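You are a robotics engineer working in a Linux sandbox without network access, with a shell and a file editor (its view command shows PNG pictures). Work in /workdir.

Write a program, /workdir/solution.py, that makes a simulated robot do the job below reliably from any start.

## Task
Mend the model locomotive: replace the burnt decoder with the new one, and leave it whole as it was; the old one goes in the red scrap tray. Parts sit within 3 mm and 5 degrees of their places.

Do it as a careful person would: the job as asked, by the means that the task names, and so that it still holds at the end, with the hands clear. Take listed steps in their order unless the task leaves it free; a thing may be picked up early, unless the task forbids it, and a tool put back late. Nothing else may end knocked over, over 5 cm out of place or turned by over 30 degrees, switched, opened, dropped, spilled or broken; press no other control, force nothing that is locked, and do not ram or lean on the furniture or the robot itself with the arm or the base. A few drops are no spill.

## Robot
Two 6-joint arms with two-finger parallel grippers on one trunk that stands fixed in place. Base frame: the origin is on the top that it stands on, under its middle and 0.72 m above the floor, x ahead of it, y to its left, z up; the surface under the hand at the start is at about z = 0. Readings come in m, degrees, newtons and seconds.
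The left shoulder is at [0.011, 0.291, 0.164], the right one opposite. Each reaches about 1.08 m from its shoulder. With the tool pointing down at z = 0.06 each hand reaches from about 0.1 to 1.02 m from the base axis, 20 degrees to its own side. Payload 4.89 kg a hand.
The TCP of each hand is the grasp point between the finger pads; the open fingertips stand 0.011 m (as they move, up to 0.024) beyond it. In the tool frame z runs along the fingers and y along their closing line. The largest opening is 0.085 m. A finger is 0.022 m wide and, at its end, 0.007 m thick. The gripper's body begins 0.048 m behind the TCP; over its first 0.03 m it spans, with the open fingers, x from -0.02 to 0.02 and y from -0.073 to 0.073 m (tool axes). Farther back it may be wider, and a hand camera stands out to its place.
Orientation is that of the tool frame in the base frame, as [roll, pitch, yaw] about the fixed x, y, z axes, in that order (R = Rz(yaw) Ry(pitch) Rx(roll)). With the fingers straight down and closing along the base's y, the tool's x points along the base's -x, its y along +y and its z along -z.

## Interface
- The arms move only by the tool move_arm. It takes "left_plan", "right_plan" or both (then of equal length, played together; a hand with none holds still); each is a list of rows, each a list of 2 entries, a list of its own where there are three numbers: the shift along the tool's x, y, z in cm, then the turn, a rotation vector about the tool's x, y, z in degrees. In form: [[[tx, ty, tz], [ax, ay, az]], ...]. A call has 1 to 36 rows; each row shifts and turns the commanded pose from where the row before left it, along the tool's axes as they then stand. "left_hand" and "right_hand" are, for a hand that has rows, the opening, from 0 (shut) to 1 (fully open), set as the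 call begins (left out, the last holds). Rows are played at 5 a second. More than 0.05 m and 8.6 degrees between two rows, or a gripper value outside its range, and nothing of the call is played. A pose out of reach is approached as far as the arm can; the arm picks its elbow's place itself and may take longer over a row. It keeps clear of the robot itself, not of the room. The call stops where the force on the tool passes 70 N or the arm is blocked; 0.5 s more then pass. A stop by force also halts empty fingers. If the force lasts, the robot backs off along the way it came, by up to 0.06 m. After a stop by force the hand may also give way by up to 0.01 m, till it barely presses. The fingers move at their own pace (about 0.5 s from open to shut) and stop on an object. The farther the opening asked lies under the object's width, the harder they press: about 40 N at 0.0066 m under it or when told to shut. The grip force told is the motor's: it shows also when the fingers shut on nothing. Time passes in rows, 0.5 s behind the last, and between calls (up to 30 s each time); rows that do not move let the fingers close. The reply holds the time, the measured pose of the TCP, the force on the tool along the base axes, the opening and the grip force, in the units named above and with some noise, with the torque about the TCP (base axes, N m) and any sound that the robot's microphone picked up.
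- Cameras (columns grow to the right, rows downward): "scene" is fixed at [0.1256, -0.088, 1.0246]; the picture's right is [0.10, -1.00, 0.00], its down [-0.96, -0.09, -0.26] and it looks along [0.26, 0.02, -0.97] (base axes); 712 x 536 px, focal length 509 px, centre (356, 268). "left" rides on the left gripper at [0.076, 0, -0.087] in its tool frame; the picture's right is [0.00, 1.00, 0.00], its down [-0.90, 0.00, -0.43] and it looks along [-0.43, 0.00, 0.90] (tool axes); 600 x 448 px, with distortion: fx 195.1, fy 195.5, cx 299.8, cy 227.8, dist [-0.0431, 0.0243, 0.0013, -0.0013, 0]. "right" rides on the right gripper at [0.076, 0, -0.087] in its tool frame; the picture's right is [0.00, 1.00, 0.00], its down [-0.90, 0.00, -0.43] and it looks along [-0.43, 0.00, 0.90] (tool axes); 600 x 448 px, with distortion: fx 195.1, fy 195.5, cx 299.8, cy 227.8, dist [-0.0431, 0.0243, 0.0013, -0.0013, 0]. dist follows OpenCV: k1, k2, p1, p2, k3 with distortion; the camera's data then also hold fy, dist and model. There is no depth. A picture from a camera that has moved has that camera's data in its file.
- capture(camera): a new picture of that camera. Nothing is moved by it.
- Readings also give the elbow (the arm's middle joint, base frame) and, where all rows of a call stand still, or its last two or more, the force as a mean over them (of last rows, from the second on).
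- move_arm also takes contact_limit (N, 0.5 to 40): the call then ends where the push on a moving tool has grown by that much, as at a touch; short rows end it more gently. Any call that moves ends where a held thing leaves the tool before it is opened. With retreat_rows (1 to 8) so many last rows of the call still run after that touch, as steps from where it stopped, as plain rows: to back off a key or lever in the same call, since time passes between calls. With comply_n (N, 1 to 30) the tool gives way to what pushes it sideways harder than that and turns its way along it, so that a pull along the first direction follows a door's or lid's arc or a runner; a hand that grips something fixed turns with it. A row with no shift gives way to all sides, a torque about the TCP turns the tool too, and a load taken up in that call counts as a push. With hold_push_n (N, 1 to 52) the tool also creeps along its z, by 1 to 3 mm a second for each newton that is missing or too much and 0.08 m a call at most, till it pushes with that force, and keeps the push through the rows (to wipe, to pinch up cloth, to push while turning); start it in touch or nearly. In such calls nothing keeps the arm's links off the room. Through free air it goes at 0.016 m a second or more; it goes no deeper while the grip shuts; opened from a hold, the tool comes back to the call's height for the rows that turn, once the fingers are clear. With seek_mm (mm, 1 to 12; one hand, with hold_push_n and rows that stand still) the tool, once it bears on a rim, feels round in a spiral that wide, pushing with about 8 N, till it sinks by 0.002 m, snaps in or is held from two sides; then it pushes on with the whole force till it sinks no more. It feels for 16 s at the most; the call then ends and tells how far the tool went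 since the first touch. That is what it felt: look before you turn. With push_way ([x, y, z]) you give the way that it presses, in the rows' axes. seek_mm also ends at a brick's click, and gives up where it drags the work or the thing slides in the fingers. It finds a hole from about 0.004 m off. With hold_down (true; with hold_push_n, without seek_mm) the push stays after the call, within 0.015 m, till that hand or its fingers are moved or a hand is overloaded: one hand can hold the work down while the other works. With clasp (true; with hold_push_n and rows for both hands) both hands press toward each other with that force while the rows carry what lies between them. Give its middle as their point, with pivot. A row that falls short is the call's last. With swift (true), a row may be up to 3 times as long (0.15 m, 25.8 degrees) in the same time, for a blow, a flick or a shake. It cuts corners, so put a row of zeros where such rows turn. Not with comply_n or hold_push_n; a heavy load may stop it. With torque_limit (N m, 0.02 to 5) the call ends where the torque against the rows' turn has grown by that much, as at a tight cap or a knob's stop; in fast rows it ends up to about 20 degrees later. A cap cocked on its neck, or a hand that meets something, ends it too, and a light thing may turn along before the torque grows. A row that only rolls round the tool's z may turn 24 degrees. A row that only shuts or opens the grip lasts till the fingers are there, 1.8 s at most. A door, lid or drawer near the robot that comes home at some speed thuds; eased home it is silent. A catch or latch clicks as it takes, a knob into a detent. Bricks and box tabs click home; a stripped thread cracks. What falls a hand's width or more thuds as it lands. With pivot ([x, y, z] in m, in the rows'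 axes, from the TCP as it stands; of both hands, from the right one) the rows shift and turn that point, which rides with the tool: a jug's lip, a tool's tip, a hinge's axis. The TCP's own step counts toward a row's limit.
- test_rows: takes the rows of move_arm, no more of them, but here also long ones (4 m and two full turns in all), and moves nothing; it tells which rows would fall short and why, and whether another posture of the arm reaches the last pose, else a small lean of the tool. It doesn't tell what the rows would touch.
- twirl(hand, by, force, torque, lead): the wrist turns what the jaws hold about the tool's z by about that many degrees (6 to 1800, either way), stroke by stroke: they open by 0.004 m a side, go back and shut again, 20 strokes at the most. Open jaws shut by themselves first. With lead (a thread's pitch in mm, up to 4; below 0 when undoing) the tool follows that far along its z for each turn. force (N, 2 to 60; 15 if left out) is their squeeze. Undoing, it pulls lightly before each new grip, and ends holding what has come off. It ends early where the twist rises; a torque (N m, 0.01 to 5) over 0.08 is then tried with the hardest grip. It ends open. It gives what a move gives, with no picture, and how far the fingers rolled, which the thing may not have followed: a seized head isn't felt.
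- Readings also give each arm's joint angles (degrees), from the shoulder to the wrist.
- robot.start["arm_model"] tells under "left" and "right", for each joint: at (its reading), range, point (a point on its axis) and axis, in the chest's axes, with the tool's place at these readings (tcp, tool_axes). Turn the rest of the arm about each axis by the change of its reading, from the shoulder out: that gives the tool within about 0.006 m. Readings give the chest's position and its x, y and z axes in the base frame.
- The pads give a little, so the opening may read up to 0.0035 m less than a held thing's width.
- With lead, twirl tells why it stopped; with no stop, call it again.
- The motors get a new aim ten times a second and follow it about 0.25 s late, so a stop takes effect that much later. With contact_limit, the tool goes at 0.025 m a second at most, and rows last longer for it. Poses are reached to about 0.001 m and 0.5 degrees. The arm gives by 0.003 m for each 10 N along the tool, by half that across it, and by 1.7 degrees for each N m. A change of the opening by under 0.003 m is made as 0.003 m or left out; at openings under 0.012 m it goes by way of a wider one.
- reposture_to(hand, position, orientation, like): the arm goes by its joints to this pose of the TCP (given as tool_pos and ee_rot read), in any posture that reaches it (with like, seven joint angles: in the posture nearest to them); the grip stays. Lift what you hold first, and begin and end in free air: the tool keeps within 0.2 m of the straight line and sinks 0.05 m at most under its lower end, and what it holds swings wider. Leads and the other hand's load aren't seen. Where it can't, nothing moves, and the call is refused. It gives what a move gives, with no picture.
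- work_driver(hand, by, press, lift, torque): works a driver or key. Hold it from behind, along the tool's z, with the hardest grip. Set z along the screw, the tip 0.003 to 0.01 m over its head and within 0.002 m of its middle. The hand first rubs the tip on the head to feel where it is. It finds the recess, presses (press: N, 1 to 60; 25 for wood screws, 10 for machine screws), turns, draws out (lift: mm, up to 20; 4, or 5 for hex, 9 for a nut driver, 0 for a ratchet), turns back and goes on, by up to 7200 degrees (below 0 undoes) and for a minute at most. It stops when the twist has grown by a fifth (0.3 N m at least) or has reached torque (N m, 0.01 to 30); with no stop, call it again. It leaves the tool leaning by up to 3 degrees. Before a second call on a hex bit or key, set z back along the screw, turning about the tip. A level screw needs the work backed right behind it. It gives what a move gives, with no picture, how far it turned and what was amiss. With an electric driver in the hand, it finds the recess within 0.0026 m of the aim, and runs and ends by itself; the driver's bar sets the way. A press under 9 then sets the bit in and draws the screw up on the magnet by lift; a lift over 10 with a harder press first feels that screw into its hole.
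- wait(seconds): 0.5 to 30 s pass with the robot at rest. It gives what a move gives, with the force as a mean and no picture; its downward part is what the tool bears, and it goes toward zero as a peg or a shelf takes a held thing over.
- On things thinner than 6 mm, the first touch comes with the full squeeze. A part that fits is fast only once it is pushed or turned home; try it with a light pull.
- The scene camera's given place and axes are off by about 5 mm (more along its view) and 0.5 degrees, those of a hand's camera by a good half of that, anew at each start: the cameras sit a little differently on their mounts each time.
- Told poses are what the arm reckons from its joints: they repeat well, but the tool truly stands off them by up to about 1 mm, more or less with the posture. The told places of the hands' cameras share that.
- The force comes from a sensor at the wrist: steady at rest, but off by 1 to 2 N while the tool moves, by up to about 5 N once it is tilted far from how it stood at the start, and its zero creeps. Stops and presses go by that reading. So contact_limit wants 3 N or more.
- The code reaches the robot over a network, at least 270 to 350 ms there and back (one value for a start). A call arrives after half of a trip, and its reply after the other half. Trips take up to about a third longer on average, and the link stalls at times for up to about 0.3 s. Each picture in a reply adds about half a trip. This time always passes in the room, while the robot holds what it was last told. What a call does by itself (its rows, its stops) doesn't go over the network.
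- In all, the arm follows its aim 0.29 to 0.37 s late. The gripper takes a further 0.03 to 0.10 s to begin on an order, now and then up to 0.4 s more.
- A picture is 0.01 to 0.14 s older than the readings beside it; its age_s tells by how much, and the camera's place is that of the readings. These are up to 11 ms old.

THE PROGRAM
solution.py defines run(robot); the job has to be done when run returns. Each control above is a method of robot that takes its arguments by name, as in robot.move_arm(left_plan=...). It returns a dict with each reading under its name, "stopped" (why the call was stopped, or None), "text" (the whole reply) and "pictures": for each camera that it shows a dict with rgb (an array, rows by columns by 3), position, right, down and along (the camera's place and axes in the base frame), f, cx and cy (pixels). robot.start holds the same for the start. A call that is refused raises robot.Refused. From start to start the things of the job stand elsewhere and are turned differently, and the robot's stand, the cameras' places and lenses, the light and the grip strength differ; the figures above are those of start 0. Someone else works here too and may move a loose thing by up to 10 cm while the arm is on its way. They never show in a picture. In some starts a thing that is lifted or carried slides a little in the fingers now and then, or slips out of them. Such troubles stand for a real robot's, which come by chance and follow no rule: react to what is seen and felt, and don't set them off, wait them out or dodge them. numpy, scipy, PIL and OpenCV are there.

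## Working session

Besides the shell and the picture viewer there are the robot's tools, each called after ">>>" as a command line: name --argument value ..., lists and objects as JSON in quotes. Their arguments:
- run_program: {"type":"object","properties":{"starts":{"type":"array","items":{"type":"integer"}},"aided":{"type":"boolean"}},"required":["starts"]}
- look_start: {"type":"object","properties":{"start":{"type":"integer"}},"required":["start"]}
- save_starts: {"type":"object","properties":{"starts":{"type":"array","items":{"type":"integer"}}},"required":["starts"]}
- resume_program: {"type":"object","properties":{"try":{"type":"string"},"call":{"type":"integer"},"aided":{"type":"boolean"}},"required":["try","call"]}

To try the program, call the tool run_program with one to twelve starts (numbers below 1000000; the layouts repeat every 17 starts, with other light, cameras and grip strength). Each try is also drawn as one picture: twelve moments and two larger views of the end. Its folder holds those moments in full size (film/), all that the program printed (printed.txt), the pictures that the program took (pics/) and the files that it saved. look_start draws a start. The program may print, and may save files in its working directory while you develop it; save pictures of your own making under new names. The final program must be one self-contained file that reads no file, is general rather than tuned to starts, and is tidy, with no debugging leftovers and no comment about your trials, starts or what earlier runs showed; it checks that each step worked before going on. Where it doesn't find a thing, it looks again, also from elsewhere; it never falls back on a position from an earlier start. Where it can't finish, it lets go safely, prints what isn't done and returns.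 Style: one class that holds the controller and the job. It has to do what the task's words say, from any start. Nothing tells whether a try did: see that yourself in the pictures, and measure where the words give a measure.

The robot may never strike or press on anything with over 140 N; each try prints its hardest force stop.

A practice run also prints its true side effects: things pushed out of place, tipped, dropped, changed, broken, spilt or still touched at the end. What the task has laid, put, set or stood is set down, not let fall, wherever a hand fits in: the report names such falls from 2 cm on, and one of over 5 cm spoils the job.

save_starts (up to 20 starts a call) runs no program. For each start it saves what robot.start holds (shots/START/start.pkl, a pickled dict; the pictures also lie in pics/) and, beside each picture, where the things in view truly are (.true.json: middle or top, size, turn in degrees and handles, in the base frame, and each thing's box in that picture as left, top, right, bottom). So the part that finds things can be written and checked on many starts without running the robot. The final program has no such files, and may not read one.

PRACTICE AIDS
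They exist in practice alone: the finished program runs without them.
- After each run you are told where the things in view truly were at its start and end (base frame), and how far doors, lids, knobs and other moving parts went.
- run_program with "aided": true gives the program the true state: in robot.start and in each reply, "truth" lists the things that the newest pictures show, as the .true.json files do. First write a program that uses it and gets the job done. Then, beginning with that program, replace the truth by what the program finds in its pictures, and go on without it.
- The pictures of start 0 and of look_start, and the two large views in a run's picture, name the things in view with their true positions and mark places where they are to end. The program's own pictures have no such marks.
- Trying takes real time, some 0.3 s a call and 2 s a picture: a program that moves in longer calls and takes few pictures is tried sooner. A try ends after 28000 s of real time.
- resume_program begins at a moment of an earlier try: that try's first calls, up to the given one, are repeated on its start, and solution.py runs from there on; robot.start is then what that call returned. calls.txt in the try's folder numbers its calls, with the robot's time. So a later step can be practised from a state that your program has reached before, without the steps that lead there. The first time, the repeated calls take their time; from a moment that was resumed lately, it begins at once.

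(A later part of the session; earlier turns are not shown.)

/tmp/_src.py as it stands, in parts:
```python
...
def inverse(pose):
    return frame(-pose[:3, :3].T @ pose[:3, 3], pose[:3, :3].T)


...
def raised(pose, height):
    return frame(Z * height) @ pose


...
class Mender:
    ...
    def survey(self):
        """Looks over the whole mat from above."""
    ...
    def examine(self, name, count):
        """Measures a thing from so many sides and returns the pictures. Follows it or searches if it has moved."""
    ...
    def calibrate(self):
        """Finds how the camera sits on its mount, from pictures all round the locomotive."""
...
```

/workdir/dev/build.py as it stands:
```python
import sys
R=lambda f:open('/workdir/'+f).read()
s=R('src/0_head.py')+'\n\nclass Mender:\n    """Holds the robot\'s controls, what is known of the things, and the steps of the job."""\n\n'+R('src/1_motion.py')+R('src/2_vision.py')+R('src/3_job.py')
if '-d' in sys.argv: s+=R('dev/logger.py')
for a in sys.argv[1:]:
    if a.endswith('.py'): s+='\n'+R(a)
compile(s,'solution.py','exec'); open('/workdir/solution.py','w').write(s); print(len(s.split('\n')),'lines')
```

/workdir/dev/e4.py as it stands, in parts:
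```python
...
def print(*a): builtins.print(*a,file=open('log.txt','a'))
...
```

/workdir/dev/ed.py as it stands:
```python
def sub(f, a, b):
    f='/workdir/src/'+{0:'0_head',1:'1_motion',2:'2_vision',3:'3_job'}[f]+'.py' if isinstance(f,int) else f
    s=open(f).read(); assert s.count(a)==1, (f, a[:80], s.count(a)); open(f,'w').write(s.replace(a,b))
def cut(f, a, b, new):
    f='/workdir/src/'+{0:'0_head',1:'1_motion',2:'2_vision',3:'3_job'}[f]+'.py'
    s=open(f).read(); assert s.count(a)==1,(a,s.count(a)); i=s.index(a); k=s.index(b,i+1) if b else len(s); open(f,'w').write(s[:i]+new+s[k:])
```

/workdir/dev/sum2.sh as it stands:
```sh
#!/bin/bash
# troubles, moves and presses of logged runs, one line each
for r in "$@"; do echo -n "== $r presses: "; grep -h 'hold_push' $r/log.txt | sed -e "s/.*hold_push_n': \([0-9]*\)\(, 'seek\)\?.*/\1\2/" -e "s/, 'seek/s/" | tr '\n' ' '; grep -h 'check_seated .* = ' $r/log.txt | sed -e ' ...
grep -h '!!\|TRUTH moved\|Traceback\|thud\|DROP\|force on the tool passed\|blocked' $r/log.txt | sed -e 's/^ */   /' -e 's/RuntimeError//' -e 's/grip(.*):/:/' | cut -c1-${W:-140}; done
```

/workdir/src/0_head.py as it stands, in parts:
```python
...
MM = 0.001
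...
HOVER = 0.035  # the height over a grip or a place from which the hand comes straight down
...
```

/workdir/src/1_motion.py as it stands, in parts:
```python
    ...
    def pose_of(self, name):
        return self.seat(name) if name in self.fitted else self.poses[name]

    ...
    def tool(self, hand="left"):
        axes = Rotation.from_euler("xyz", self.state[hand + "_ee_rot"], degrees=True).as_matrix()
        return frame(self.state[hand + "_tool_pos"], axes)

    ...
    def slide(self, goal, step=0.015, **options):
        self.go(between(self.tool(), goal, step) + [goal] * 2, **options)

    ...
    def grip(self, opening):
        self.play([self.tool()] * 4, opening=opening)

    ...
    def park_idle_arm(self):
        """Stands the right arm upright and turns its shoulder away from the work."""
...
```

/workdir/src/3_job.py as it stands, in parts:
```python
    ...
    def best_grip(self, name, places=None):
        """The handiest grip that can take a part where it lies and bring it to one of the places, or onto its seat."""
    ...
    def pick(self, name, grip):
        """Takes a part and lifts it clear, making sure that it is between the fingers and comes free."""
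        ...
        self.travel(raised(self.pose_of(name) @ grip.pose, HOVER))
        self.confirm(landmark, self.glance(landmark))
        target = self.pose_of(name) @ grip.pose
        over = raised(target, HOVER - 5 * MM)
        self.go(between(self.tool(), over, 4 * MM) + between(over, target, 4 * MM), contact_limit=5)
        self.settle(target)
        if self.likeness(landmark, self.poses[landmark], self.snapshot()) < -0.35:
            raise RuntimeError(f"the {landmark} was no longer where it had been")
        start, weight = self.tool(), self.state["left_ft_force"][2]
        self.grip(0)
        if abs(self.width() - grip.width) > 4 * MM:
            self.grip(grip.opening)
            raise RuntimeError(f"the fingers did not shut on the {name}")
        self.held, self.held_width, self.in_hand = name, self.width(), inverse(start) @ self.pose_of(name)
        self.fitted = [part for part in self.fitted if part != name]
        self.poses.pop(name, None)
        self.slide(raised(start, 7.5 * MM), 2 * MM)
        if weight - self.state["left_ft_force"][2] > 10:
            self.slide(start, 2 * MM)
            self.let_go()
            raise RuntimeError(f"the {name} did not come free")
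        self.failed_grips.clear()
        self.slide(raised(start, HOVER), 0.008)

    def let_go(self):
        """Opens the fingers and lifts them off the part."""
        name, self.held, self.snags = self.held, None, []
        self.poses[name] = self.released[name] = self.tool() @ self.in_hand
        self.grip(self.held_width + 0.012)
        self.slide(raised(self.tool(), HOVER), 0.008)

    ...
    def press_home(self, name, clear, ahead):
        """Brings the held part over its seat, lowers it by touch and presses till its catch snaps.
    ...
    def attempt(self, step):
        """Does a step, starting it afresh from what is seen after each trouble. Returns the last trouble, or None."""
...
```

>>> resume_program --try "033_start60" --call 24 --aided true

```text
start 60: the program ran to its end; ended at 83 s after 16 calls; force stops 0; side effects: loco hood is still touched; picture: runs/034_start60/film.png
truly, at the start (base frame, m): locomotive chassis middle [0.251, 0.08, 0.056], turned -30.0 degrees; new decoder middle [0.294, -0.197, 0.009], turned -144.0 degrees; engine hood middle [0.272, 0.068, 0.077], turned -30.0 degrees; loco scrap top [0.457, -0.283, 0.004], turned -94.0 degrees; locomotive leaflet middle [0.563, 0.064, 0.133], turned -104.0 degrees; red scrap tray middle [0.457, -0.283, 0.013], turned -94.0 degrees; decoder holder middle [0.311, -0.282, 0.006], turned -107.0 degrees
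truly, at the end (base frame, m): locomotive chassis middle [0.25, 0.08, 0.056], turned -30.0 degrees; new decoder middle [0.294, -0.197, 0.009], turned -144.0 degrees; engine hood middle [0.271, 0.068, 0.077], turned -30.0 degrees; loco scrap top [0.457, -0.283, 0.004], turned -94.0 degrees; locomotive leaflet middle [0.563, 0.064, 0.133], turned -104.0 degrees; decoder holder middle [0.311, -0.282, 0.006], turned -107.0 degrees; red scrap tray middle [0.457, -0.283, 0.013], turned -94.0 degrees
57.7 [0.2724, 0.0677, 0.081] [179.9, 0.1, 149.8] [0.0, 1.8, 3.3] [0.05, -0.02, 0.01] 0.04 43.8 []
59.5 [0.2724, 0.0677, 0.081] [179.9, 0.1, 149.8] [1.3, 2.3, -4.9] [0.01, -0.06, 0.0] 0.04 43.8 []
along
61.2 [0.2723, 0.0677, 0.081] [179.9, 0.1, 149.8] [5.2, -1.2, -6.1] [0.04, -0.01, -0.01] 0.04 43.2 []
62.8 [0.272, 0.0676, 0.081] [179.9, 0.1, 149.7] [7.5, -1.2, -6.6] [0.05, -0.02, -0.05] 0.04 43.9 []
64.5 [0.2721, 0.0676, 0.081] [179.9, 0.0, 149.7] [-2.1, 2.3, -4.7] [0.02, -0.12, -0.02] 0.04 43.4 []
66.1 [0.2721, 0.0676, 0.081] [179.9, 0.0, 149.7] [-3.9, 4.3, -7.2] [0.1, 0.02, -0.02] 0.04 43.4 []
67.8 [0.2722, 0.0675, 0.081] [179.9, 0.0, 149.7] [-0.3, -0.5, -6.3] [0.12, -0.1, -0.02] 0.04 43.4 []
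twist
69.5 [0.2722, 0.0675, 0.081] [179.9, 0.0, 149.7] [-0.3, -0.8, -6.3] [0.04, -0.07, 0.48] 0.04 43.4 []
71.2 [0.2722, 0.0675, 0.081] [179.9, 0.0, 149.8] [0.1, -0.4, -6.5] [0.07, -0.1, -0.45] 0.04 43.7 []
72.8 [0.2722, 0.0675, 0.081] [179.9, 0.0, 149.8] [-0.2, -0.9, -6.6] [0.08, -0.1, -0.03] 0.04 43.3 []
press
74.8 [0.2722, 0.0675, 0.081] [179.9, 0.0, 149.8] [-2.8, 2.0, 7.4] [0.11, 0.01, -0.02] 0.04 44.2 []
76.4 [0.2722, 0.0675, 0.081] [179.9, 0.0, 149.8] [-2.7, 1.7, 4.6] [0.07, -0.08, -0.02] 0.04 43.2 []
78.0 [0.2722, 0.0675, 0.081] [179.9, 0.0, 149.8] [-1.3, 0.7, 2.8] [0.07, -0.04, -0.01] 0.04 43.2 []
79.6 [0.2722, 0.0675, 0.081] [179.9, 0.0, 149.8] [-0.1, -0.5, -3.0] [0.05, -0.09, -0.01] 0.04 43.7 []
81.2 [0.2722, 0.0675, 0.081] [179.9, 0.0, 149.8] [0.0, -0.8, -6.0] [0.07, -0.09, -0.01] 0.04 43.6 []
82.9 [0.2722, 0.0675, 0.081] [179.9, 0.0, 149.8] [0.5, -1.3, -13.0] [0.06, -0.09, -0.02] 0.04 43.4 []
```

>>> resume_program --try "033_start64" --call 25 --aided true

```text
start 64: the program ran to its end; ended at 78 s after 16 calls; force stops 0; side effects: loco hood is still touched; picture: runs/035_start64/film.png
truly, at the start (base frame, m): locomotive chassis middle [0.327, -0.055, 0.056], turned -87.0 degrees; new decoder middle [0.285, -0.259, 0.008], turned -47.0 degrees; engine hood middle [0.328, -0.079, 0.077], turned -87.0 degrees; loco scrap top [0.4, -0.317, 0.004], turned -89.0 degrees; locomotive leaflet middle [0.566, -0.075, 0.133], turned -90.0 degrees; red scrap tray middle [0.4, -0.317, 0.013], turned -89.0 degrees
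truly, at the end (base frame, m): locomotive chassis middle [0.327, -0.055, 0.056], turned -87.0 degrees; new decoder middle [0.285, -0.259, 0.008], turned -47.0 degrees; engine hood middle [0.328, -0.079, 0.077], turned -87.0 degrees; loco scrap top [0.4, -0.317, 0.004], turned -89.0 degrees; locomotive leaflet middle [0.566, -0.075, 0.133], turned -90.0 degrees; decoder holder middle [0.241, -0.281, 0.006], turned -69.0 degrees; red scrap tray middle [0.4, -0.317, 0.013], turned -89.0 degrees
53.5 [0.3279, -0.0792, 0.0811] [179.8, -0.2, 93.0] [-1.8, 0.9, 3.0] [0.0, -0.04, 0.0] 0.04 40.7 []
55.3 [0.3279, -0.0792, 0.0811] [179.9, -0.2, 93.0] [-2.9, 0.5, -4.0] [-0.1, -0.07, 0.0] 0.04 40.8 []
along
56.8 [0.3279, -0.0792, 0.0811] [179.9, -0.2, 93.0] [-0.6, -3.9, -5.5] [-0.09, -0.03, 0.0] 0.04 40.6 []
58.4 [0.3279, -0.0791, 0.0811] [179.9, -0.2, 93.0] [-1.5, -8.5, -7.4] [0.04, -0.09, 0.01] 0.04 40.7 []
59.9 [0.328, -0.0789, 0.0811] [179.9, -0.3, 93.0] [-2.1, 4.2, -3.9] [-0.16, -0.04, 0.01] 0.04 40.7 []
61.5 [0.328, -0.0789, 0.0811] [179.8, -0.3, 93.0] [-1.3, 7.2, -3.4] [-0.15, -0.04, 0.01] 0.04 40.4 []
63.1 [0.328, -0.079, 0.0811] [179.8, -0.3, 93.1] [-3.0, 0.5, -4.1] [-0.09, -0.06, 0.03] 0.04 41.1 []
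twist
64.6 [0.328, -0.079, 0.0811] [179.8, -0.3, 93.0] [-0.6, 0.0, -6.3] [-0.12, -0.04, 0.58] 0.04 40.9 []
66.2 [0.328, -0.079, 0.0811] [179.8, -0.3, 93.1] [-2.8, 1.7, -5.7] [-0.08, -0.03, -0.45] 0.04 40.2 []
67.7 [0.328, -0.079, 0.0811] [179.8, -0.3, 93.1] [-0.2, 0.4, -6.5] [-0.13, -0.02, 0.0] 0.04 41.0 []
press
69.7 [0.328, -0.079, 0.0811] [179.8, -0.3, 93.1] [-2.2, 2.9, 6.5] [-0.01, 0.05, 0.0] 0.04 40.5 []
71.2 [0.328, -0.079, 0.0811] [179.8, -0.3, 93.1] [-1.8, 2.1, 3.8] [0.03, 0.02, 0.01] 0.04 39.7 []
72.8 [0.328, -0.079, 0.0811] [179.8, -0.3, 93.1] [-0.9, 1.1, 2.8] [-0.04, 0.0, -0.01] 0.04 40.8 []
74.3 [0.328, -0.079, 0.0811] [179.8, -0.3, 93.1] [0.3, 0.3, -3.1] [-0.08, 0.04, -0.01] 0.04 40.3 []
75.9 [0.328, -0.079, 0.0811] [179.8, -0.3, 93.1] [0.2, -0.1, -6.5] [-0.05, 0.01, 0.0] 0.04 40.3 []
77.4 [0.328, -0.079, 0.0811] [179.9, -0.3, 93.1] [0.9, -0.9, -12.7] [-0.01, 0.05, -0.01] 0.04 40.2 []
```

```bash
cd /workdir && cat > solution.py <<'EOF'
import numpy as np
def run(robot):
    def mv(rows, **k):
        r = robot.move_arm(left_plan=rows, **k)
        print(r['time_s'], r['left_tool_pos'], r['left_ft_force'], r['left_moment'], r['left_gripper_width'], r['left_finger_force'], [l for l in r['text'].split('\n') if 'heard' in l or 'stopped' in l])
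        return r
    Z0 = [[0, 0, 0], [0, 0, 0]]
    mv([Z0] * 2, left_hand=0.044 / 0.085)
    mv([Z0] * 3, left_hand=0.038 / 0.085)
    for k in range(8):
        if 'pop' in mv([[[0, 0, -0.1], [0, 0, 0]], Z0])['text']: break
EOF
```

```text
(no output)
```

>>> resume_program --try "033_start60" --call 23 --aided true

```text
start 60: the program ran to its end; ended at 61 s after 4 calls; force stops 0; side effects: loco hood is still touched; picture: runs/036_start60/film.png
truly, at the start (base frame, m): locomotive chassis middle [0.251, 0.08, 0.056], turned -30.0 degrees; new decoder middle [0.294, -0.197, 0.009], turned -144.0 degrees; engine hood middle [0.272, 0.068, 0.077], turned -30.0 degrees; loco scrap top [0.457, -0.283, 0.004], turned -94.0 degrees; locomotive leaflet middle [0.563, 0.064, 0.133], turned -104.0 degrees; red scrap tray middle [0.457, -0.283, 0.013], turned -94.0 degrees; decoder holder middle [0.311, -0.282, 0.006], turned -107.0 degrees
truly, at the end (base frame, m): locomotive chassis middle [0.251, 0.08, 0.056], turned -30.0 degrees; new decoder middle [0.294, -0.197, 0.009], turned -144.0 degrees; engine hood middle [0.271, 0.068, 0.078], turned -30.0 degrees; loco scrap top [0.457, -0.283, 0.004], turned -94.0 degrees; locomotive leaflet middle [0.563, 0.064, 0.133], turned -104.0 degrees; decoder holder middle [0.311, -0.282, 0.006], turned -107.0 degrees; red scrap tray middle [0.457, -0.283, 0.013], turned -94.0 degrees
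55.8 [0.2722, 0.0673, 0.0808] [-0.2, -0.5, 0.6] [0.08, -0.03, 0.02] 0.0445 0.0 []
57.8 [0.2725, 0.0678, 0.081] [-0.1, 3.9, 1.1] [0.01, -0.03, 0.0] 0.04 17.1 []
59.2 [0.2725, 0.0677, 0.081] [-0.1, 3.6, 1.0] [0.04, 0.01, 0.01] 0.04 16.4 []
60.8 [0.2721, 0.0675, 0.0822] [1.8, 1.4, -0.4] [0.03, -0.07, 0.04] 0.04 16.8 ['heard: pop']
```

>>> resume_program --try "033_start64" --call 24 --aided true

```text
start 64: the program ran to its end; ended at 59 s after 6 calls; force stops 0; side effects: loco hood is still touched; picture: runs/037_start64/film.png
truly, at the start (base frame, m): locomotive chassis middle [0.327, -0.055, 0.056], turned -87.0 degrees; new decoder middle [0.285, -0.259, 0.008], turned -47.0 degrees; engine hood middle [0.328, -0.079, 0.077], turned -87.0 degrees; loco scrap top [0.4, -0.317, 0.004], turned -89.0 degrees; locomotive leaflet middle [0.566, -0.075, 0.133], turned -90.0 degrees; red scrap tray middle [0.4, -0.317, 0.013], turned -89.0 degrees
truly, at the end (base frame, m): locomotive chassis middle [0.327, -0.055, 0.056], turned -87.0 degrees; new decoder middle [0.285, -0.259, 0.008], turned -47.0 degrees; engine hood middle [0.328, -0.079, 0.08], turned -87.0 degrees; loco scrap top [0.4, -0.317, 0.004], turned -89.0 degrees; locomotive leaflet middle [0.566, -0.075, 0.133], turned -90.0 degrees; decoder holder middle [0.241, -0.281, 0.006], turned -69.0 degrees; red scrap tray middle [0.4, -0.317, 0.013], turned -89.0 degrees
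51.7 [0.3289, -0.0788, 0.0808] [-0.6, 0.4, -0.4] [-0.06, -0.08, 0.0] 0.0445 0.0 []
53.7 [0.3279, -0.0791, 0.0809] [-3.1, 1.8, 0.8] [-0.06, -0.03, -0.23] 0.04 18.4 []
55.1 [0.3279, -0.0791, 0.0809] [-3.0, 1.8, 0.5] [-0.07, -0.01, -0.24] 0.04 18.0 []
56.4 [0.3279, -0.0791, 0.0809] [-0.3, 0.2, -2.5] [-0.06, -0.03, -0.24] 0.04 18.3 []
57.8 [0.3279, -0.0791, 0.0809] [-0.1, 0.0, -5.9] [-0.07, -0.06, -0.22] 0.04 18.1 []
59.2 [0.3283, -0.0788, 0.0843] [-0.8, 0.0, -0.4] [0.02, -0.05, -0.02] 0.04 17.8 ['heard: pop']
```

>>> resume_program --try "024_start37" --call 24 --aided true

```text
start 37: the program ran to its end; ended at 59 s after 6 calls; force stops 0; side effects: loco hood is still touched; picture: runs/038_start37/film.png
truly, at the start (base frame, m): locomotive chassis middle [0.326, -0.002, 0.056], turned -53.0 degrees; new decoder middle [0.32, -0.261, 0.011], turned 80.0 degrees; engine hood middle [0.341, -0.021, 0.077], turned -53.0 degrees; loco scrap top [0.491, -0.247, 0.004], turned -99.0 degrees; locomotive leaflet middle [0.576, 0.059, 0.133], turned -96.0 degrees; red scrap tray middle [0.491, -0.247, 0.013], turned -99.0 degrees
truly, at the end (base frame, m): locomotive chassis middle [0.326, -0.002, 0.056], turned -53.0 degrees; new decoder middle [0.32, -0.261, 0.011], turned 80.0 degrees; engine hood middle [0.341, -0.021, 0.08], turned -53.0 degrees; loco scrap top [0.491, -0.247, 0.004], turned -99.0 degrees; decoder holder middle [0.307, -0.201, 0.006], turned -109.0 degrees; locomotive leaflet middle [0.576, 0.059, 0.133], turned -96.0 degrees; red scrap tray middle [0.491, -0.247, 0.013], turned -99.0 degrees
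51.6 [0.3404, -0.0207, 0.0811] [-0.3, 0.3, 0.2] [-0.05, -0.04, 0.01] 0.0445 0.1 []
53.5 [0.3406, -0.0206, 0.0813] [-1.1, 1.0, 2.7] [-0.03, -0.1, 0.02] 0.04 20.3 []
54.9 [0.3406, -0.0206, 0.0813] [-0.4, 0.0, -0.1] [-0.02, -0.08, 0.02] 0.04 20.6 []
56.2 [0.3406, -0.0206, 0.0813] [-0.3, 0.1, -2.9] [-0.07, -0.1, 0.02] 0.04 20.1 []
57.6 [0.3406, -0.0206, 0.0813] [-0.4, -0.1, -6.1] [-0.07, -0.12, 0.03] 0.04 19.9 []
58.9 [0.3408, -0.0209, 0.0842] [-0.7, 0.1, -0.7] [-0.03, -0.09, -0.01] 0.04 20.7 ['heard: pop']
```

```bash
cd /workdir && cat > solution.py <<'EOF'
import numpy as np
def run(robot):
    def mv(rows, **k):
        r = robot.move_arm(left_plan=rows, **k)
        print(r['time_s'], r['left_tool_pos'], r['left_ft_force'], r['left_moment'], r['left_gripper_width'], r['left_finger_force'], [l for l in r['text'].split('\n') if 'heard' in l or 'stopped' in l])
        return r
    Z0 = [[0, 0, 0], [0, 0, 0]]
    mv([[[0, 0, -0.15], [0, 0, 0]]] * 3 + [Z0])
    mv([Z0] * 3, left_hand=0.038 / 0.085)
    for k in range(5):
        if 'pop' in mv([[[0, 0, -0.1], [0, 0, 0]], Z0])['text']: break
EOF
```

```text
(no output)
```

>>> resume_program --try "033_start60" --call 24 --aided true

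```text
start 60: the program ran to its end; ended at 67 s after 7 calls; force stops 0; side effects: loco hood is still touched; picture: runs/039_start60/film.png
truly, at the start (base frame, m): locomotive chassis middle [0.251, 0.08, 0.056], turned -30.0 degrees; new decoder middle [0.294, -0.197, 0.009], turned -144.0 degrees; engine hood middle [0.272, 0.068, 0.077], turned -30.0 degrees; loco scrap top [0.457, -0.283, 0.004], turned -94.0 degrees; locomotive leaflet middle [0.563, 0.064, 0.133], turned -104.0 degrees; red scrap tray middle [0.457, -0.283, 0.013], turned -94.0 degrees; decoder holder middle [0.311, -0.282, 0.006], turned -107.0 degrees
truly, at the end (base frame, m): locomotive chassis middle [0.25, 0.08, 0.059], turned -30.0 degrees; new decoder middle [0.294, -0.197, 0.009], turned -144.0 degrees; engine hood middle [0.271, 0.068, 0.08], turned -30.0 degrees; loco scrap top [0.457, -0.283, 0.004], turned -94.0 degrees; locomotive leaflet middle [0.563, 0.064, 0.133], turned -104.0 degrees; decoder holder middle [0.311, -0.282, 0.006], turned -107.0 degrees; red scrap tray middle [0.457, -0.283, 0.013], turned -94.0 degrees
58.1 [0.2724, 0.0677, 0.081] [2.6, 1.0, -10.6] [0.02, -0.11, -0.02] 0.04 43.9 []
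60.2 [0.2724, 0.0677, 0.081] [0.0, -0.2, 0.0] [0.04, -0.03, 0.01] 0.04 20.2 []
61.6 [0.2721, 0.0672, 0.0811] [0.7, 0.6, -14.7] [-0.01, -0.14, -0.07] 0.04 20.8 []
63.0 [0.2717, 0.0678, 0.0818] [-0.6, 0.1, -16.3] [-0.09, -0.28, -0.09] 0.04 20.9 []
64.4 [0.2715, 0.0679, 0.0829] [-1.3, 0.3, -17.2] [-0.08, -0.26, -0.04] 0.04 20.6 []
65.8 [0.2715, 0.067, 0.0841] [-0.2, -0.9, -16.7] [-0.12, -0.24, -0.01] 0.04 20.9 []
67.3 [0.2718, 0.0673, 0.085] [-1.3, 0.0, -17.7] [-0.18, -0.19, 0.04] 0.04 20.4 []
```

>>> resume_program --try "033_start64" --call 25 --aided true

```text
start 64: the program ran to its end; ended at 63 s after 7 calls; force stops 0; side effects: loco hood is still touched; picture: runs/040_start64/film.png
truly, at the start (base frame, m): locomotive chassis middle [0.327, -0.055, 0.056], turned -87.0 degrees; new decoder middle [0.285, -0.259, 0.008], turned -47.0 degrees; engine hood middle [0.328, -0.079, 0.077], turned -87.0 degrees; loco scrap top [0.4, -0.317, 0.004], turned -89.0 degrees; locomotive leaflet middle [0.566, -0.075, 0.133], turned -90.0 degrees; red scrap tray middle [0.4, -0.317, 0.013], turned -89.0 degrees
truly, at the end (base frame, m): locomotive chassis middle [0.327, -0.055, 0.059], turned -87.0 degrees; new decoder middle [0.285, -0.259, 0.008], turned -47.0 degrees; engine hood middle [0.329, -0.078, 0.08], turned -87.0 degrees; loco scrap top [0.4, -0.317, 0.004], turned -89.0 degrees; locomotive leaflet middle [0.566, -0.075, 0.133], turned -90.0 degrees; decoder holder middle [0.241, -0.281, 0.006], turned -69.0 degrees; red scrap tray middle [0.4, -0.317, 0.013], turned -89.0 degrees
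53.9 [0.3279, -0.0792, 0.0811] [-2.2, -0.3, -10.3] [-0.11, -0.04, 0.0] 0.04 40.3 []
55.9 [0.3279, -0.0792, 0.0811] [-0.2, 0.4, -0.2] [-0.04, 0.01, 0.01] 0.04 18.9 []
57.2 [0.3277, -0.0792, 0.0811] [1.8, -2.2, -12.0] [-0.15, -0.05, -0.02] 0.04 19.0 []
58.6 [0.3283, -0.0789, 0.0816] [-0.8, 1.5, -16.0] [-0.23, -0.03, 0.11] 0.04 19.2 []
59.9 [0.3282, -0.0785, 0.0829] [-0.6, 1.7, -16.1] [-0.21, 0.01, 0.05] 0.04 18.9 []
61.3 [0.3281, -0.0784, 0.084] [-0.5, 1.9, -16.2] [-0.29, 0.01, 0.01] 0.04 18.8 []
62.7 [0.3288, -0.0786, 0.0849] [-0.9, 1.8, -16.3] [-0.21, 0.03, 0.11] 0.04 19.3 []
```

>>> resume_program --try "024_start37" --call 25 --aided true

```text
start 37: the program ran to its end; ended at 63 s after 7 calls; force stops 0; side effects: loco hood is still touched; picture: runs/041_start37/film.png
truly, at the start (base frame, m): locomotive chassis middle [0.326, -0.002, 0.056], turned -53.0 degrees; new decoder middle [0.32, -0.261, 0.011], turned 80.0 degrees; engine hood middle [0.341, -0.021, 0.077], turned -53.0 degrees; loco scrap top [0.491, -0.247, 0.004], turned -99.0 degrees; locomotive leaflet middle [0.576, 0.059, 0.133], turned -96.0 degrees; red scrap tray middle [0.491, -0.247, 0.013], turned -99.0 degrees
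truly, at the end (base frame, m): locomotive chassis middle [0.326, -0.002, 0.058], turned -53.0 degrees; new decoder middle [0.32, -0.261, 0.011], turned 80.0 degrees; engine hood middle [0.34, -0.021, 0.08], turned -53.0 degrees; loco scrap top [0.491, -0.247, 0.004], turned -99.0 degrees; decoder holder middle [0.307, -0.201, 0.006], turned -109.0 degrees; locomotive leaflet middle [0.576, 0.059, 0.133], turned -96.0 degrees; red scrap tray middle [0.491, -0.247, 0.013], turned -99.0 degrees
53.7 [0.3406, -0.0206, 0.0813] [1.1, -2.2, -10.5] [0.0, -0.15, 0.02] 0.04 34.3 []
55.7 [0.3406, -0.0206, 0.0813] [-1.0, 0.2, 0.0] [-0.02, -0.13, 0.0] 0.04 20.0 []
57.0 [0.3406, -0.0206, 0.0813] [2.0, -2.7, -12.5] [-0.07, -0.14, -0.01] 0.04 20.0 []
58.4 [0.3403, -0.0204, 0.0818] [1.2, -2.0, -13.9] [-0.17, -0.25, -0.03] 0.04 19.8 []
59.7 [0.3398, -0.0205, 0.0822] [1.4, -1.9, -14.4] [-0.22, -0.27, -0.04] 0.04 20.1 []
61.0 [0.3398, -0.0204, 0.0838] [-1.5, 1.4, -17.1] [-0.22, -0.16, 0.01] 0.04 20.4 []
62.4 [0.3401, -0.0206, 0.0851] [-1.3, 0.4, -16.5] [-0.17, -0.17, -0.01] 0.04 19.2 []
```

```bash
cd /workdir && python3 - <<'EOF'
exec(open('/workdir/dev/ed.py').read())
s=open('/workdir/src/3_job.py').read()
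a=s.index('        start, weight = self.tool(), self.state["left_ft_force"][2]\n'); b=s.index('    def let_go(self):')
s=s[:a]+'''        start, weight = self.tool(), self.state["left_ft_force"][2]
        self.grip(grip.width - 2 * MM if name in self.fitted else 0)  # a light grip till it is off its catch
        width = self.width()
        if abs(width - grip.width) > 4 * MM:
            self.grip(grip.opening)
            raise RuntimeError(f"the fingers did not shut on the {name}")
        self.slide(raised(start, 7.5 * MM), 2 * MM)
        if weight - self.state["left_ft_force"][2] > 10:
            self.slide(start, 2 * MM)
            self.grip(grip.opening)
            raise RuntimeError(f"the {name} did not come free")
        self.held, self.held_width, self.in_hand = name, width, inverse(start) @ self.pose_of(name)
        self.fitted = [part for part in self.fitted if part != name]
        self.poses.pop(name, None)
        self.failed_grips.clear()
        self.slide(raised(start, HOVER), 0.008, opening=0)

'''+s[b:]
open('/workdir/src/3_job.py','w').write(s)
EOF
cat > dev/pulls.py <<'EOF'
def _pulls(self):
    self.park_idle_arm(); self.survey(); self.calibrate()
    def once():
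        self.examine("chassis", 1); self.pick("hood", self.best_grip("hood"))
    def back():
        self.press_home("hood", 0.04, 1.5 * MM); self.fitted.append("hood"); del self.poses["hood"]
    for k in range(6):
        if self.attempt(once) or self.attempt(back): break
    self.attempt(self.withdraw)
Mender.run = _pulls
EOF
python3 dev/build.py -d dev/pulls.py
```

```text
1436 lines
```

>>> run_program --starts '[33,37,39,60,64,67,68,69,70]' --aided true

```text
start 33: the program ran to its end; ended at 358 s after 183 calls; force stops 0; side effects: none; picture: runs/042_start33/film.png
truly, at the start (base frame, m): locomotive chassis middle [0.225, 0.028, 0.056], turned -137.0 degrees; new decoder middle [0.31, -0.236, 0.009], turned -141.0 degrees; engine hood middle [0.207, 0.011, 0.077], turned -137.0 degrees; loco scrap top [0.387, -0.332, 0.004], turned -94.0 degrees; red scrap tray middle [0.387, -0.332, 0.013], turned -94.0 degrees; locomotive leaflet middle [0.568, -0.053, 0.133], turned -90.0 degrees; decoder holder middle [0.247, -0.285, 0.006], turned -96.0 degrees
truly, at the end (base frame, m): locomotive chassis middle [0.224, 0.026, 0.056], turned -136.0 degrees; new decoder middle [0.31, -0.236, 0.009], turned -141.0 degrees; engine hood middle [0.207, 0.01, 0.077], turned -136.0 degrees; loco scrap top [0.387, -0.332, 0.004], turned -94.0 degrees; locomotive leaflet middle [0.568, -0.053, 0.133], turned -90.0 degrees; decoder holder middle [0.247, -0.285, 0.006], turned -96.0 degrees

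start 37: the program ran to its end; ended at 298 s after 160 calls; force stops 0; side effects: none; picture: runs/042_start37/film.png
truly, at the start (base frame, m): locomotive chassis middle [0.326, -0.002, 0.056], turned -53.0 degrees; new decoder middle [0.32, -0.261, 0.011], turned 80.0 degrees; engine hood middle [0.341, -0.021, 0.077], turned -53.0 degrees; loco scrap top [0.491, -0.247, 0.004], turned -99.0 degrees; locomotive leaflet middle [0.576, 0.059, 0.133], turned -96.0 degrees; red scrap tray middle [0.491, -0.247, 0.013], turned -99.0 degrees
truly, at the end (base frame, m): locomotive chassis middle [0.322, -0.003, 0.056], turned -54.0 degrees; new decoder middle [0.32, -0.261, 0.011], turned 80.0 degrees; engine hood middle [0.336, -0.022, 0.077], turned -54.0 degrees; loco scrap top [0.491, -0.247, 0.004], turned -99.0 degrees; decoder holder middle [0.307, -0.201, 0.006], turned -109.0 degrees; locomotive leaflet middle [0.576, 0.059, 0.133], turned -96.0 degrees

start 39: the program ran to its end; ended at 316 s after 167 calls; force stops 0; side effects: none; picture: runs/042_start39/film.png
truly, at the start (base frame, m): locomotive chassis middle [0.169, 0.039, 0.056], turned -98.0 degrees; new decoder middle [0.114, -0.274, 0.009], turned 64.0 degrees; engine hood middle [0.165, 0.015, 0.077], turned -98.0 degrees; loco scrap top [0.186, -0.288, 0.004], turned -91.0 degrees; locomotive leaflet middle [0.364, -0.127, 0.133], turned -87.0 degrees
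truly, at the end (base frame, m): locomotive chassis middle [0.171, 0.039, 0.056], turned -97.0 degrees; new decoder middle [0.114, -0.274, 0.009], turned 64.0 degrees; engine hood middle [0.168, 0.016, 0.077], turned -97.0 degrees; loco scrap top [0.186, -0.288, 0.004], turned -91.0 degrees; locomotive leaflet middle [0.364, -0.127, 0.133], turned -87.0 degrees; red scrap tray middle [0.186, -0.288, 0.013], turned -91.0 degrees

start 60: the program ran to its end; ended at 349 s after 184 calls; force stops 0; side effects: none; picture: runs/042_start60/film.png
truly, at the start (base frame, m): locomotive chassis middle [0.251, 0.08, 0.056], turned -30.0 degrees; new decoder middle [0.294, -0.197, 0.009], turned -144.0 degrees; engine hood middle [0.272, 0.068, 0.077], turned -30.0 degrees; loco scrap top [0.457, -0.283, 0.004], turned -94.0 degrees; locomotive leaflet middle [0.563, 0.064, 0.133], turned -104.0 degrees; red scrap tray middle [0.457, -0.283, 0.013], turned -94.0 degrees; decoder holder middle [0.311, -0.282, 0.006], turned -107.0 degrees
truly, at the end (base frame, m): locomotive chassis middle [0.248, 0.078, 0.056], turned -31.0 degrees; new decoder middle [0.294, -0.197, 0.009], turned -144.0 degrees; engine hood middle [0.269, 0.066, 0.077], turned -31.0 degrees; loco scrap top [0.457, -0.283, 0.004], turned -94.0 degrees; locomotive leaflet middle [0.563, 0.064, 0.133], turned -104.0 degrees; decoder holder middle [0.311, -0.282, 0.006], turned -107.0 degrees

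start 64: the program ran to its end; ended at 452 s after 247 calls; force stops 0; side effects: none; picture: runs/042_start64/film.png
truly, at the start (base frame, m): locomotive chassis middle [0.327, -0.055, 0.056], turned -87.0 degrees; new decoder middle [0.285, -0.259, 0.008], turned -47.0 degrees; engine hood middle [0.328, -0.079, 0.077], turned -87.0 degrees; loco scrap top [0.4, -0.317, 0.004], turned -89.0 degrees; locomotive leaflet middle [0.566, -0.075, 0.133], turned -90.0 degrees; red scrap tray middle [0.4, -0.317, 0.013], turned -89.0 degrees
truly, at the end (base frame, m): locomotive chassis middle [0.33, -0.054, 0.056], turned -87.0 degrees; new decoder middle [0.285, -0.259, 0.008], turned -47.0 degrees; engine hood middle [0.331, -0.078, 0.077], turned -87.0 degrees; loco scrap top [0.4, -0.317, 0.004], turned -89.0 degrees; locomotive leaflet middle [0.566, -0.075, 0.133], turned -90.0 degrees; decoder holder middle [0.241, -0.281, 0.006], turned -69.0 degrees

start 67: the program ran to its end; ended at 353 s after 184 calls; force stops 0; side effects: none; picture: runs/042_start67/film.png
truly, at the start (base frame, m): locomotive chassis middle [0.225, 0.028, 0.056], turned -137.0 degrees; new decoder middle [0.31, -0.236, 0.009], turned -141.0 degrees; engine hood middle [0.207, 0.011, 0.077], turned -137.0 degrees; loco scrap top [0.387, -0.332, 0.004], turned -94.0 degrees; locomotive leaflet middle [0.568, -0.053, 0.133], turned -90.0 degrees; red scrap tray middle [0.387, -0.332, 0.013], turned -94.0 degrees
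truly, at the end (base frame, m): locomotive chassis middle [0.222, 0.03, 0.056], turned -138.0 degrees; new decoder middle [0.31, -0.236, 0.009], turned -141.0 degrees; engine hood middle [0.204, 0.014, 0.077], turned -139.0 degrees; loco scrap top [0.387, -0.332, 0.004], turned -94.0 degrees; locomotive leaflet middle [0.568, -0.053, 0.133], turned -90.0 degrees; decoder holder middle [0.247, -0.285, 0.006], turned -96.0 degrees

start 68: the program ran to its end; ended at 551 s after 306 calls; force stops 0; side effects: none; picture: runs/042_start68/film.png
truly, at the start (base frame, m): locomotive chassis middle [0.28, -0.026, 0.056], turned -54.0 degrees; new decoder middle [0.282, -0.28, 0.011], turned 72.0 degrees; engine hood middle [0.294, -0.045, 0.077], turned -54.0 degrees; loco scrap top [0.44, -0.233, 0.004], turned -101.0 degrees; locomotive leaflet middle [0.625, 0.025, 0.133], turned -88.0 degrees; red scrap tray middle [0.44, -0.233, 0.013], turned -101.0 degrees; decoder holder middle [0.312, -0.23, 0.006], turned -94.0 degrees
truly, at the end (base frame, m): locomotive chassis middle [0.28, -0.034, 0.056], turned -56.0 degrees; new decoder middle [0.282, -0.28, 0.011], turned 72.0 degrees; engine hood middle [0.294, -0.053, 0.077], turned -55.0 degrees; loco scrap top [0.44, -0.233, 0.004], turned -101.0 degrees; decoder holder middle [0.312, -0.23, 0.006], turned -94.0 degrees; locomotive leaflet middle [0.625, 0.025, 0.133], turned -88.0 degrees; red scrap tray middle [0.44, -0.233, 0.013], turned -101.0 degrees

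start 69: the program ran to its end; ended at 352 s after 182 calls; force stops 0; side effects: none; picture: runs/042_start69/film.png
truly, at the start (base frame, m): locomotive chassis middle [0.22, -0.087, 0.056], turned -95.0 degrees; new decoder middle [0.313, -0.236, 0.009], turned -165.0 degrees; engine hood middle [0.218, -0.111, 0.077], turned -95.0 degrees; loco scrap top [0.4, -0.258, 0.004], turned -91.0 degrees; locomotive leaflet middle [0.559, -0.114, 0.133], turned -90.0 degrees; red scrap tray middle [0.4, -0.258, 0.013], turned -91.0 degrees
truly, at the end (base frame, m): locomotive chassis middle [0.219, -0.087, 0.056], turned -96.0 degrees; new decoder middle [0.313, -0.236, 0.009], turned -165.0 degrees; engine hood middle [0.216, -0.11, 0.077], turned -96.0 degrees; loco scrap top [0.4, -0.258, 0.004], turned -91.0 degrees; locomotive leaflet middle [0.559, -0.114, 0.133], turned -90.0 degrees; red scrap tray middle [0.4, -0.258, 0.013], turned -91.0 degrees; decoder holder middle [0.285, -0.299, 0.006], turned -83.0 degrees

start 70: the program ran to its end; ended at 307 s after 177 calls; force stops 0; side effects: none; picture: runs/042_start70/film.png
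truly, at the start (base frame, m): locomotive chassis middle [0.227, -0.057, 0.056], turned -91.0 degrees; new decoder middle [0.149, -0.314, 0.015], turned -51.0 degrees; engine hood middle [0.226, -0.081, 0.077], turned -91.0 degrees; loco scrap top [0.279, -0.248, 0.004], turned 4.0 degrees; locomotive leaflet middle [0.468, -0.124, 0.133], turned -88.0 degrees; red scrap tray middle [0.279, -0.248, 0.013], turned 4.0 degrees; decoder holder middle [0.149, -0.314, 0.006], turned -51.0 degrees
truly, at the end (base frame, m): locomotive chassis middle [0.225, -0.064, 0.056], turned -91.0 degrees; new decoder middle [0.149, -0.314, 0.015], turned -51.0 degrees; engine hood middle [0.225, -0.088, 0.077], turned -91.0 degrees; loco scrap top [0.279, -0.248, 0.004], turned 4.0 degrees; locomotive leaflet middle [0.468, -0.124, 0.133], turned -88.0 degrees; red scrap tray middle [0.279, -0.248, 0.013], turned 4.0 degrees
```

```bash
cd /workdir; d=$(ls runs | tail -1 | cut -c1-3); dev/sum2.sh runs/${d}_*; for r in runs/${d}_*; do grep -h "heard" $r/log.txt | sed -e "s/.*{\(.*\)} \[.*heard: \([a-z, ]*\)'.*/\2(\1)/" -e "s/'left_hand': /g/" -e "s/('hold.*//" | cut -c1-9 | tr '\n' ' '; echo; done
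```

```text
== runs/042_start33 presses: 26 26s 36s 26 26 26s 26 
   TRUTH moved engine hood [0.207, 0.011, 0.077] -137.0 -> [0.207, 0.01, 0.084] -137.0 0
   TRUTH moved engine hood [0.207, 0.011, 0.077] -137.0 -> [0.208, 0.011, 0.084] -138.0 0
   TRUTH moved engine hood [0.206, 0.012, 0.077] -137.0 -> [0.208, 0.011, 0.084] -137.0 0
   TRUTH moved engine hood [0.207, 0.011, 0.077] -136.0 -> [0.208, 0.011, 0.083] -136.0 0
   TRUTH moved engine hood [0.207, 0.011, 0.077] -137.0 -> [0.207, 0.011, 0.084] -137.0 0
   TRUTH moved engine hood [0.207, 0.011, 0.079] -136.0 -> [0.207, 0.011, 0.082] -137.0 1
   TRUTH moved engine hood [0.207, 0.011, 0.082] -137.0 -> [0.207, 0.009, 0.078] -136.0 0
   !! pick hood :  the hood did not come free
   TRUTH moved engine hood [0.207, 0.009, 0.078] -136.0 -> [0.208, 0.009, 0.085] -136.0 0
== runs/042_start37 presses: 26 26s 26 26 26 26 
   TRUTH moved engine hood [0.341, -0.021, 0.077] -53.0 -> [0.34, -0.021, 0.083] -53.0 0
   TRUTH moved engine hood [0.341, -0.021, 0.077] -53.0 -> [0.341, -0.021, 0.084] -53.0 0
   TRUTH moved engine hood [0.341, -0.021, 0.077] -53.0 -> [0.34, -0.022, 0.083] -53.0 0
   TRUTH moved engine hood [0.34, -0.021, 0.077] -53.0 -> [0.337, -0.022, 0.084] -53.0 0
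   TRUTH moved engine hood [0.338, -0.022, 0.077] -54.0 -> [0.337, -0.022, 0.083] -54.0 0
   TRUTH moved engine hood [0.336, -0.022, 0.077] -54.0 -> [0.335, -0.023, 0.083] -54.0 0
== runs/042_start39 presses: 26 26 26s 26s 26s 26 
   TRUTH moved engine hood [0.166, 0.015, 0.077] -98.0 -> [0.167, 0.016, 0.084] -98.0 1
   TRUTH moved engine hood [0.165, 0.015, 0.077] -98.0 -> [0.167, 0.015, 0.084] -97.0 0
   TRUTH moved engine hood [0.166, 0.015, 0.077] -97.0 -> [0.169, 0.015, 0.084] -97.0 0
   TRUTH moved engine hood [0.167, 0.015, 0.077] -97.0 -> [0.169, 0.015, 0.084] -97.0 0
   TRUTH moved engine hood [0.168, 0.015, 0.077] -97.0 -> [0.17, 0.015, 0.084] -97.0 0
   TRUTH moved engine hood [0.168, 0.015, 0.077] -97.0 -> [0.168, 0.015, 0.084] -97.0 0
== runs/042_start60 presses: 26 26 26s 26 26 26s 
   TRUTH moved engine hood [0.271, 0.068, 0.077] -30.0 -> [0.271, 0.068, 0.083] -30.0 0
   TRUTH moved engine hood [0.271, 0.068, 0.077] -30.0 -> [0.269, 0.067, 0.079] -31.0 1
   TRUTH moved engine hood [0.269, 0.067, 0.079] -31.0 -> [0.271, 0.067, 0.081] -30.0 0
   TRUTH moved engine hood [0.271, 0.067, 0.081] -30.0 -> [0.27, 0.067, 0.078] -31.0 0
   !! pick hood :  the hood did not come free
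   TRUTH moved engine hood [0.27, 0.066, 0.078] -31.0 -> [0.27, 0.066, 0.085] -31.0 0
   TRUTH moved engine hood [0.271, 0.067, 0.077] -30.0 -> [0.27, 0.066, 0.084] -31.0 1
   TRUTH moved engine hood [0.27, 0.067, 0.077] -31.0 -> [0.27, 0.065, 0.084] -31.0 0
   TRUTH moved engine hood [0.269, 0.066, 0.077] -31.0 -> [0.269, 0.065, 0.084] -31.0 0
   TRUTH moved engine hood [0.269, 0.065, 0.077] -31.0 -> [0.269, 0.065, 0.084] -32.0 0
== runs/042_start64 presses: 26 26s 36s 26 26 26s 26 
   TRUTH moved engine hood [0.328, -0.079, 0.077] -87.0 -> [0.327, -0.079, 0.084] -87.0 0
   !! pick hood :  the hood did not come free
   TRUTH moved engine hood [0.328, -0.079, 0.077] -87.0 -> [0.328, -0.079, 0.084] -87.0 0
   TRUTH moved engine hood [0.327, -0.078, 0.077] -88.0 -> [0.328, -0.078, 0.084] -88.0 0
   !! pick hood :  the hood did not come free
   TRUTH moved engine hood [0.328, -0.078, 0.077] -88.0 -> [0.327, -0.078, 0.084] -88.0 0
   TRUTH moved engine hood [0.327, -0.078, 0.077] -89.0 -> [0.328, -0.078, 0.084] -89.0 1
   !! pick hood :  the hood did not come free
   !! pick hood :  the hood did not come free
   !! pick hood :  the hood did not come free
   TRUTH moved engine hood [0.33, -0.078, 0.077] -88.0 -> [0.332, -0.079, 0.084] -87.0 1
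== runs/042_start67 presses: 26s 26s 26s 36s 26 26s 26 
   TRUTH moved engine hood [0.207, 0.011, 0.077] -137.0 -> [0.207, 0.011, 0.084] -137.0 0
   TRUTH moved engine hood [0.207, 0.011, 0.077] -138.0 -> [0.207, 0.012, 0.084] -138.0 0
   TRUTH moved engine hood [0.206, 0.012, 0.077] -138.0 -> [0.206, 0.013, 0.084] -138.0 0
   TRUTH moved engine hood [0.205, 0.014, 0.077] -138.0 -> [0.205, 0.013, 0.084] -138.0 0
   TRUTH moved engine hood [0.205, 0.013, 0.077] -138.0 -> [0.205, 0.013, 0.084] -138.0 0
   TRUTH moved engine hood [0.204, 0.015, 0.078] -138.0 -> [0.204, 0.013, 0.081] -138.0 0
   TRUTH moved engine hood [0.204, 0.013, 0.081] -138.0 -> [0.204, 0.014, 0.078] -138.0 0
   !! pick hood :  the hood did not come free
   TRUTH moved engine hood [0.204, 0.014, 0.078] -138.0 -> [0.204, 0.014, 0.085] -138.0 0
== runs/042_start68 presses: 26 26 26 26 26 26 
   TRUTH moved engine hood [0.293, -0.046, 0.077] -54.0 -> [0.293, -0.046, 0.083] -54.0 0
   TRUTH moved engine hood [0.294, -0.044, 0.079] -54.0 -> [0.294, -0.046, 0.077] -54.0 0
   !! pick hood :  the hood did not come free
   TRUTH moved engine hood [0.295, -0.045, 0.078] -54.0 -> [0.295, -0.046, 0.082] -54.0 1
   TRUTH moved engine hood [0.295, -0.046, 0.082] -54.0 -> [0.296, -0.045, 0.078] -54.0 0
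   !! pick hood :  the hood did not come free
   TRUTH moved engine hood [0.296, -0.046, 0.078] -54.0 -> [0.296, -0.046, 0.085] -54.0 0
   !! pick hood :  the hood did not come free
   TRUTH moved engine hood [0.296, -0.046, 0.077] -54.0 -> [0.295, -0.046, 0.084] -54.0 1
   !! pick hood :  the hood did not come free
   !! pick hood :  the hood did not come free
   !! pick hood :  the hood did not come free
   TRUTH moved engine hood [0.296, -0.049, 0.077] -54.0 -> [0.295, -0.049, 0.084] -54.0 1
   !! pick hood :  the hood did not come free
   TRUTH moved engine hood [0.296, -0.051, 0.077] -54.0 -> [0.296, -0.052, 0.084] -55.0 1
   !! pick hood :  the hood did not come free
   !! pick hood :  the hood did not come free
   TRUTH moved engine hood [0.295, -0.053, 0.077] -55.0 -> [0.294, -0.054, 0.084] -55.0 0
== runs/042_start69 presses: 26 26 26 26 26 26 
   TRUTH moved engine hood [0.218, -0.111, 0.077] -95.0 -> [0.218, -0.112, 0.083] -95.0 0
   TRUTH moved engine hood [0.218, -0.111, 0.077] -95.0 -> [0.219, -0.111, 0.084] -95.0 0
   TRUTH moved engine hood [0.218, -0.111, 0.077] -95.0 -> [0.218, -0.111, 0.084] -95.0 1
   !! pick hood :  the hood did not come free
   TRUTH moved engine hood [0.218, -0.111, 0.077] -95.0 -> [0.218, -0.111, 0.084] -95.0 0
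   TRUTH moved engine hood [0.218, -0.111, 0.077] -95.0 -> [0.217, -0.111, 0.084] -95.0 0
   TRUTH moved engine hood [0.217, -0.111, 0.077] -96.0 -> [0.217, -0.11, 0.08] -96.0 1
== runs/042_start70 presses: 26 
   TRUTH moved engine hood [0.226, -0.081, 0.077] -91.0 -> [0.226, -0.08, 0.084] -91.0 0
   !! pick hood :  the hood did not come free
   !! pick hood :  the hood did not come free
   !! pick hood :  the hood did not come free
   !! pick hood :  the hood did not come free
   !! pick hood :  the hood did not come free
   !! pick hood :  the hood did not come free
   !! pick hood :  the hood did not come free
   !! pick hood :  the hood did not come free
   !! pick hood :  the hood did not come free
pop(g0.45 snap pop() snap pop() snap pop() snap pop() snap pop() snap 
pop() snap pop() snap pop() snap pop() snap pop() snap pop() snap 
pop(g0.45 snap pop() snap pop() snap pop() snap pop() snap pop() snap 
pop() snap pop() snap pop() snap pop() snap pop() snap pop() snap 
pop() snap pop() snap pop() snap pop() snap pop() snap pop() snap 
pop() snap pop() snap pop() snap pop() snap pop() snap pop() snap 
pop(g0.45 snap pop() snap pop() snap pop() snap pop() snap pop() snap 
pop(g0.45 snap pop() snap pop() snap pop() snap pop() snap pop() snap 
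pop(g0.45 snap 
```

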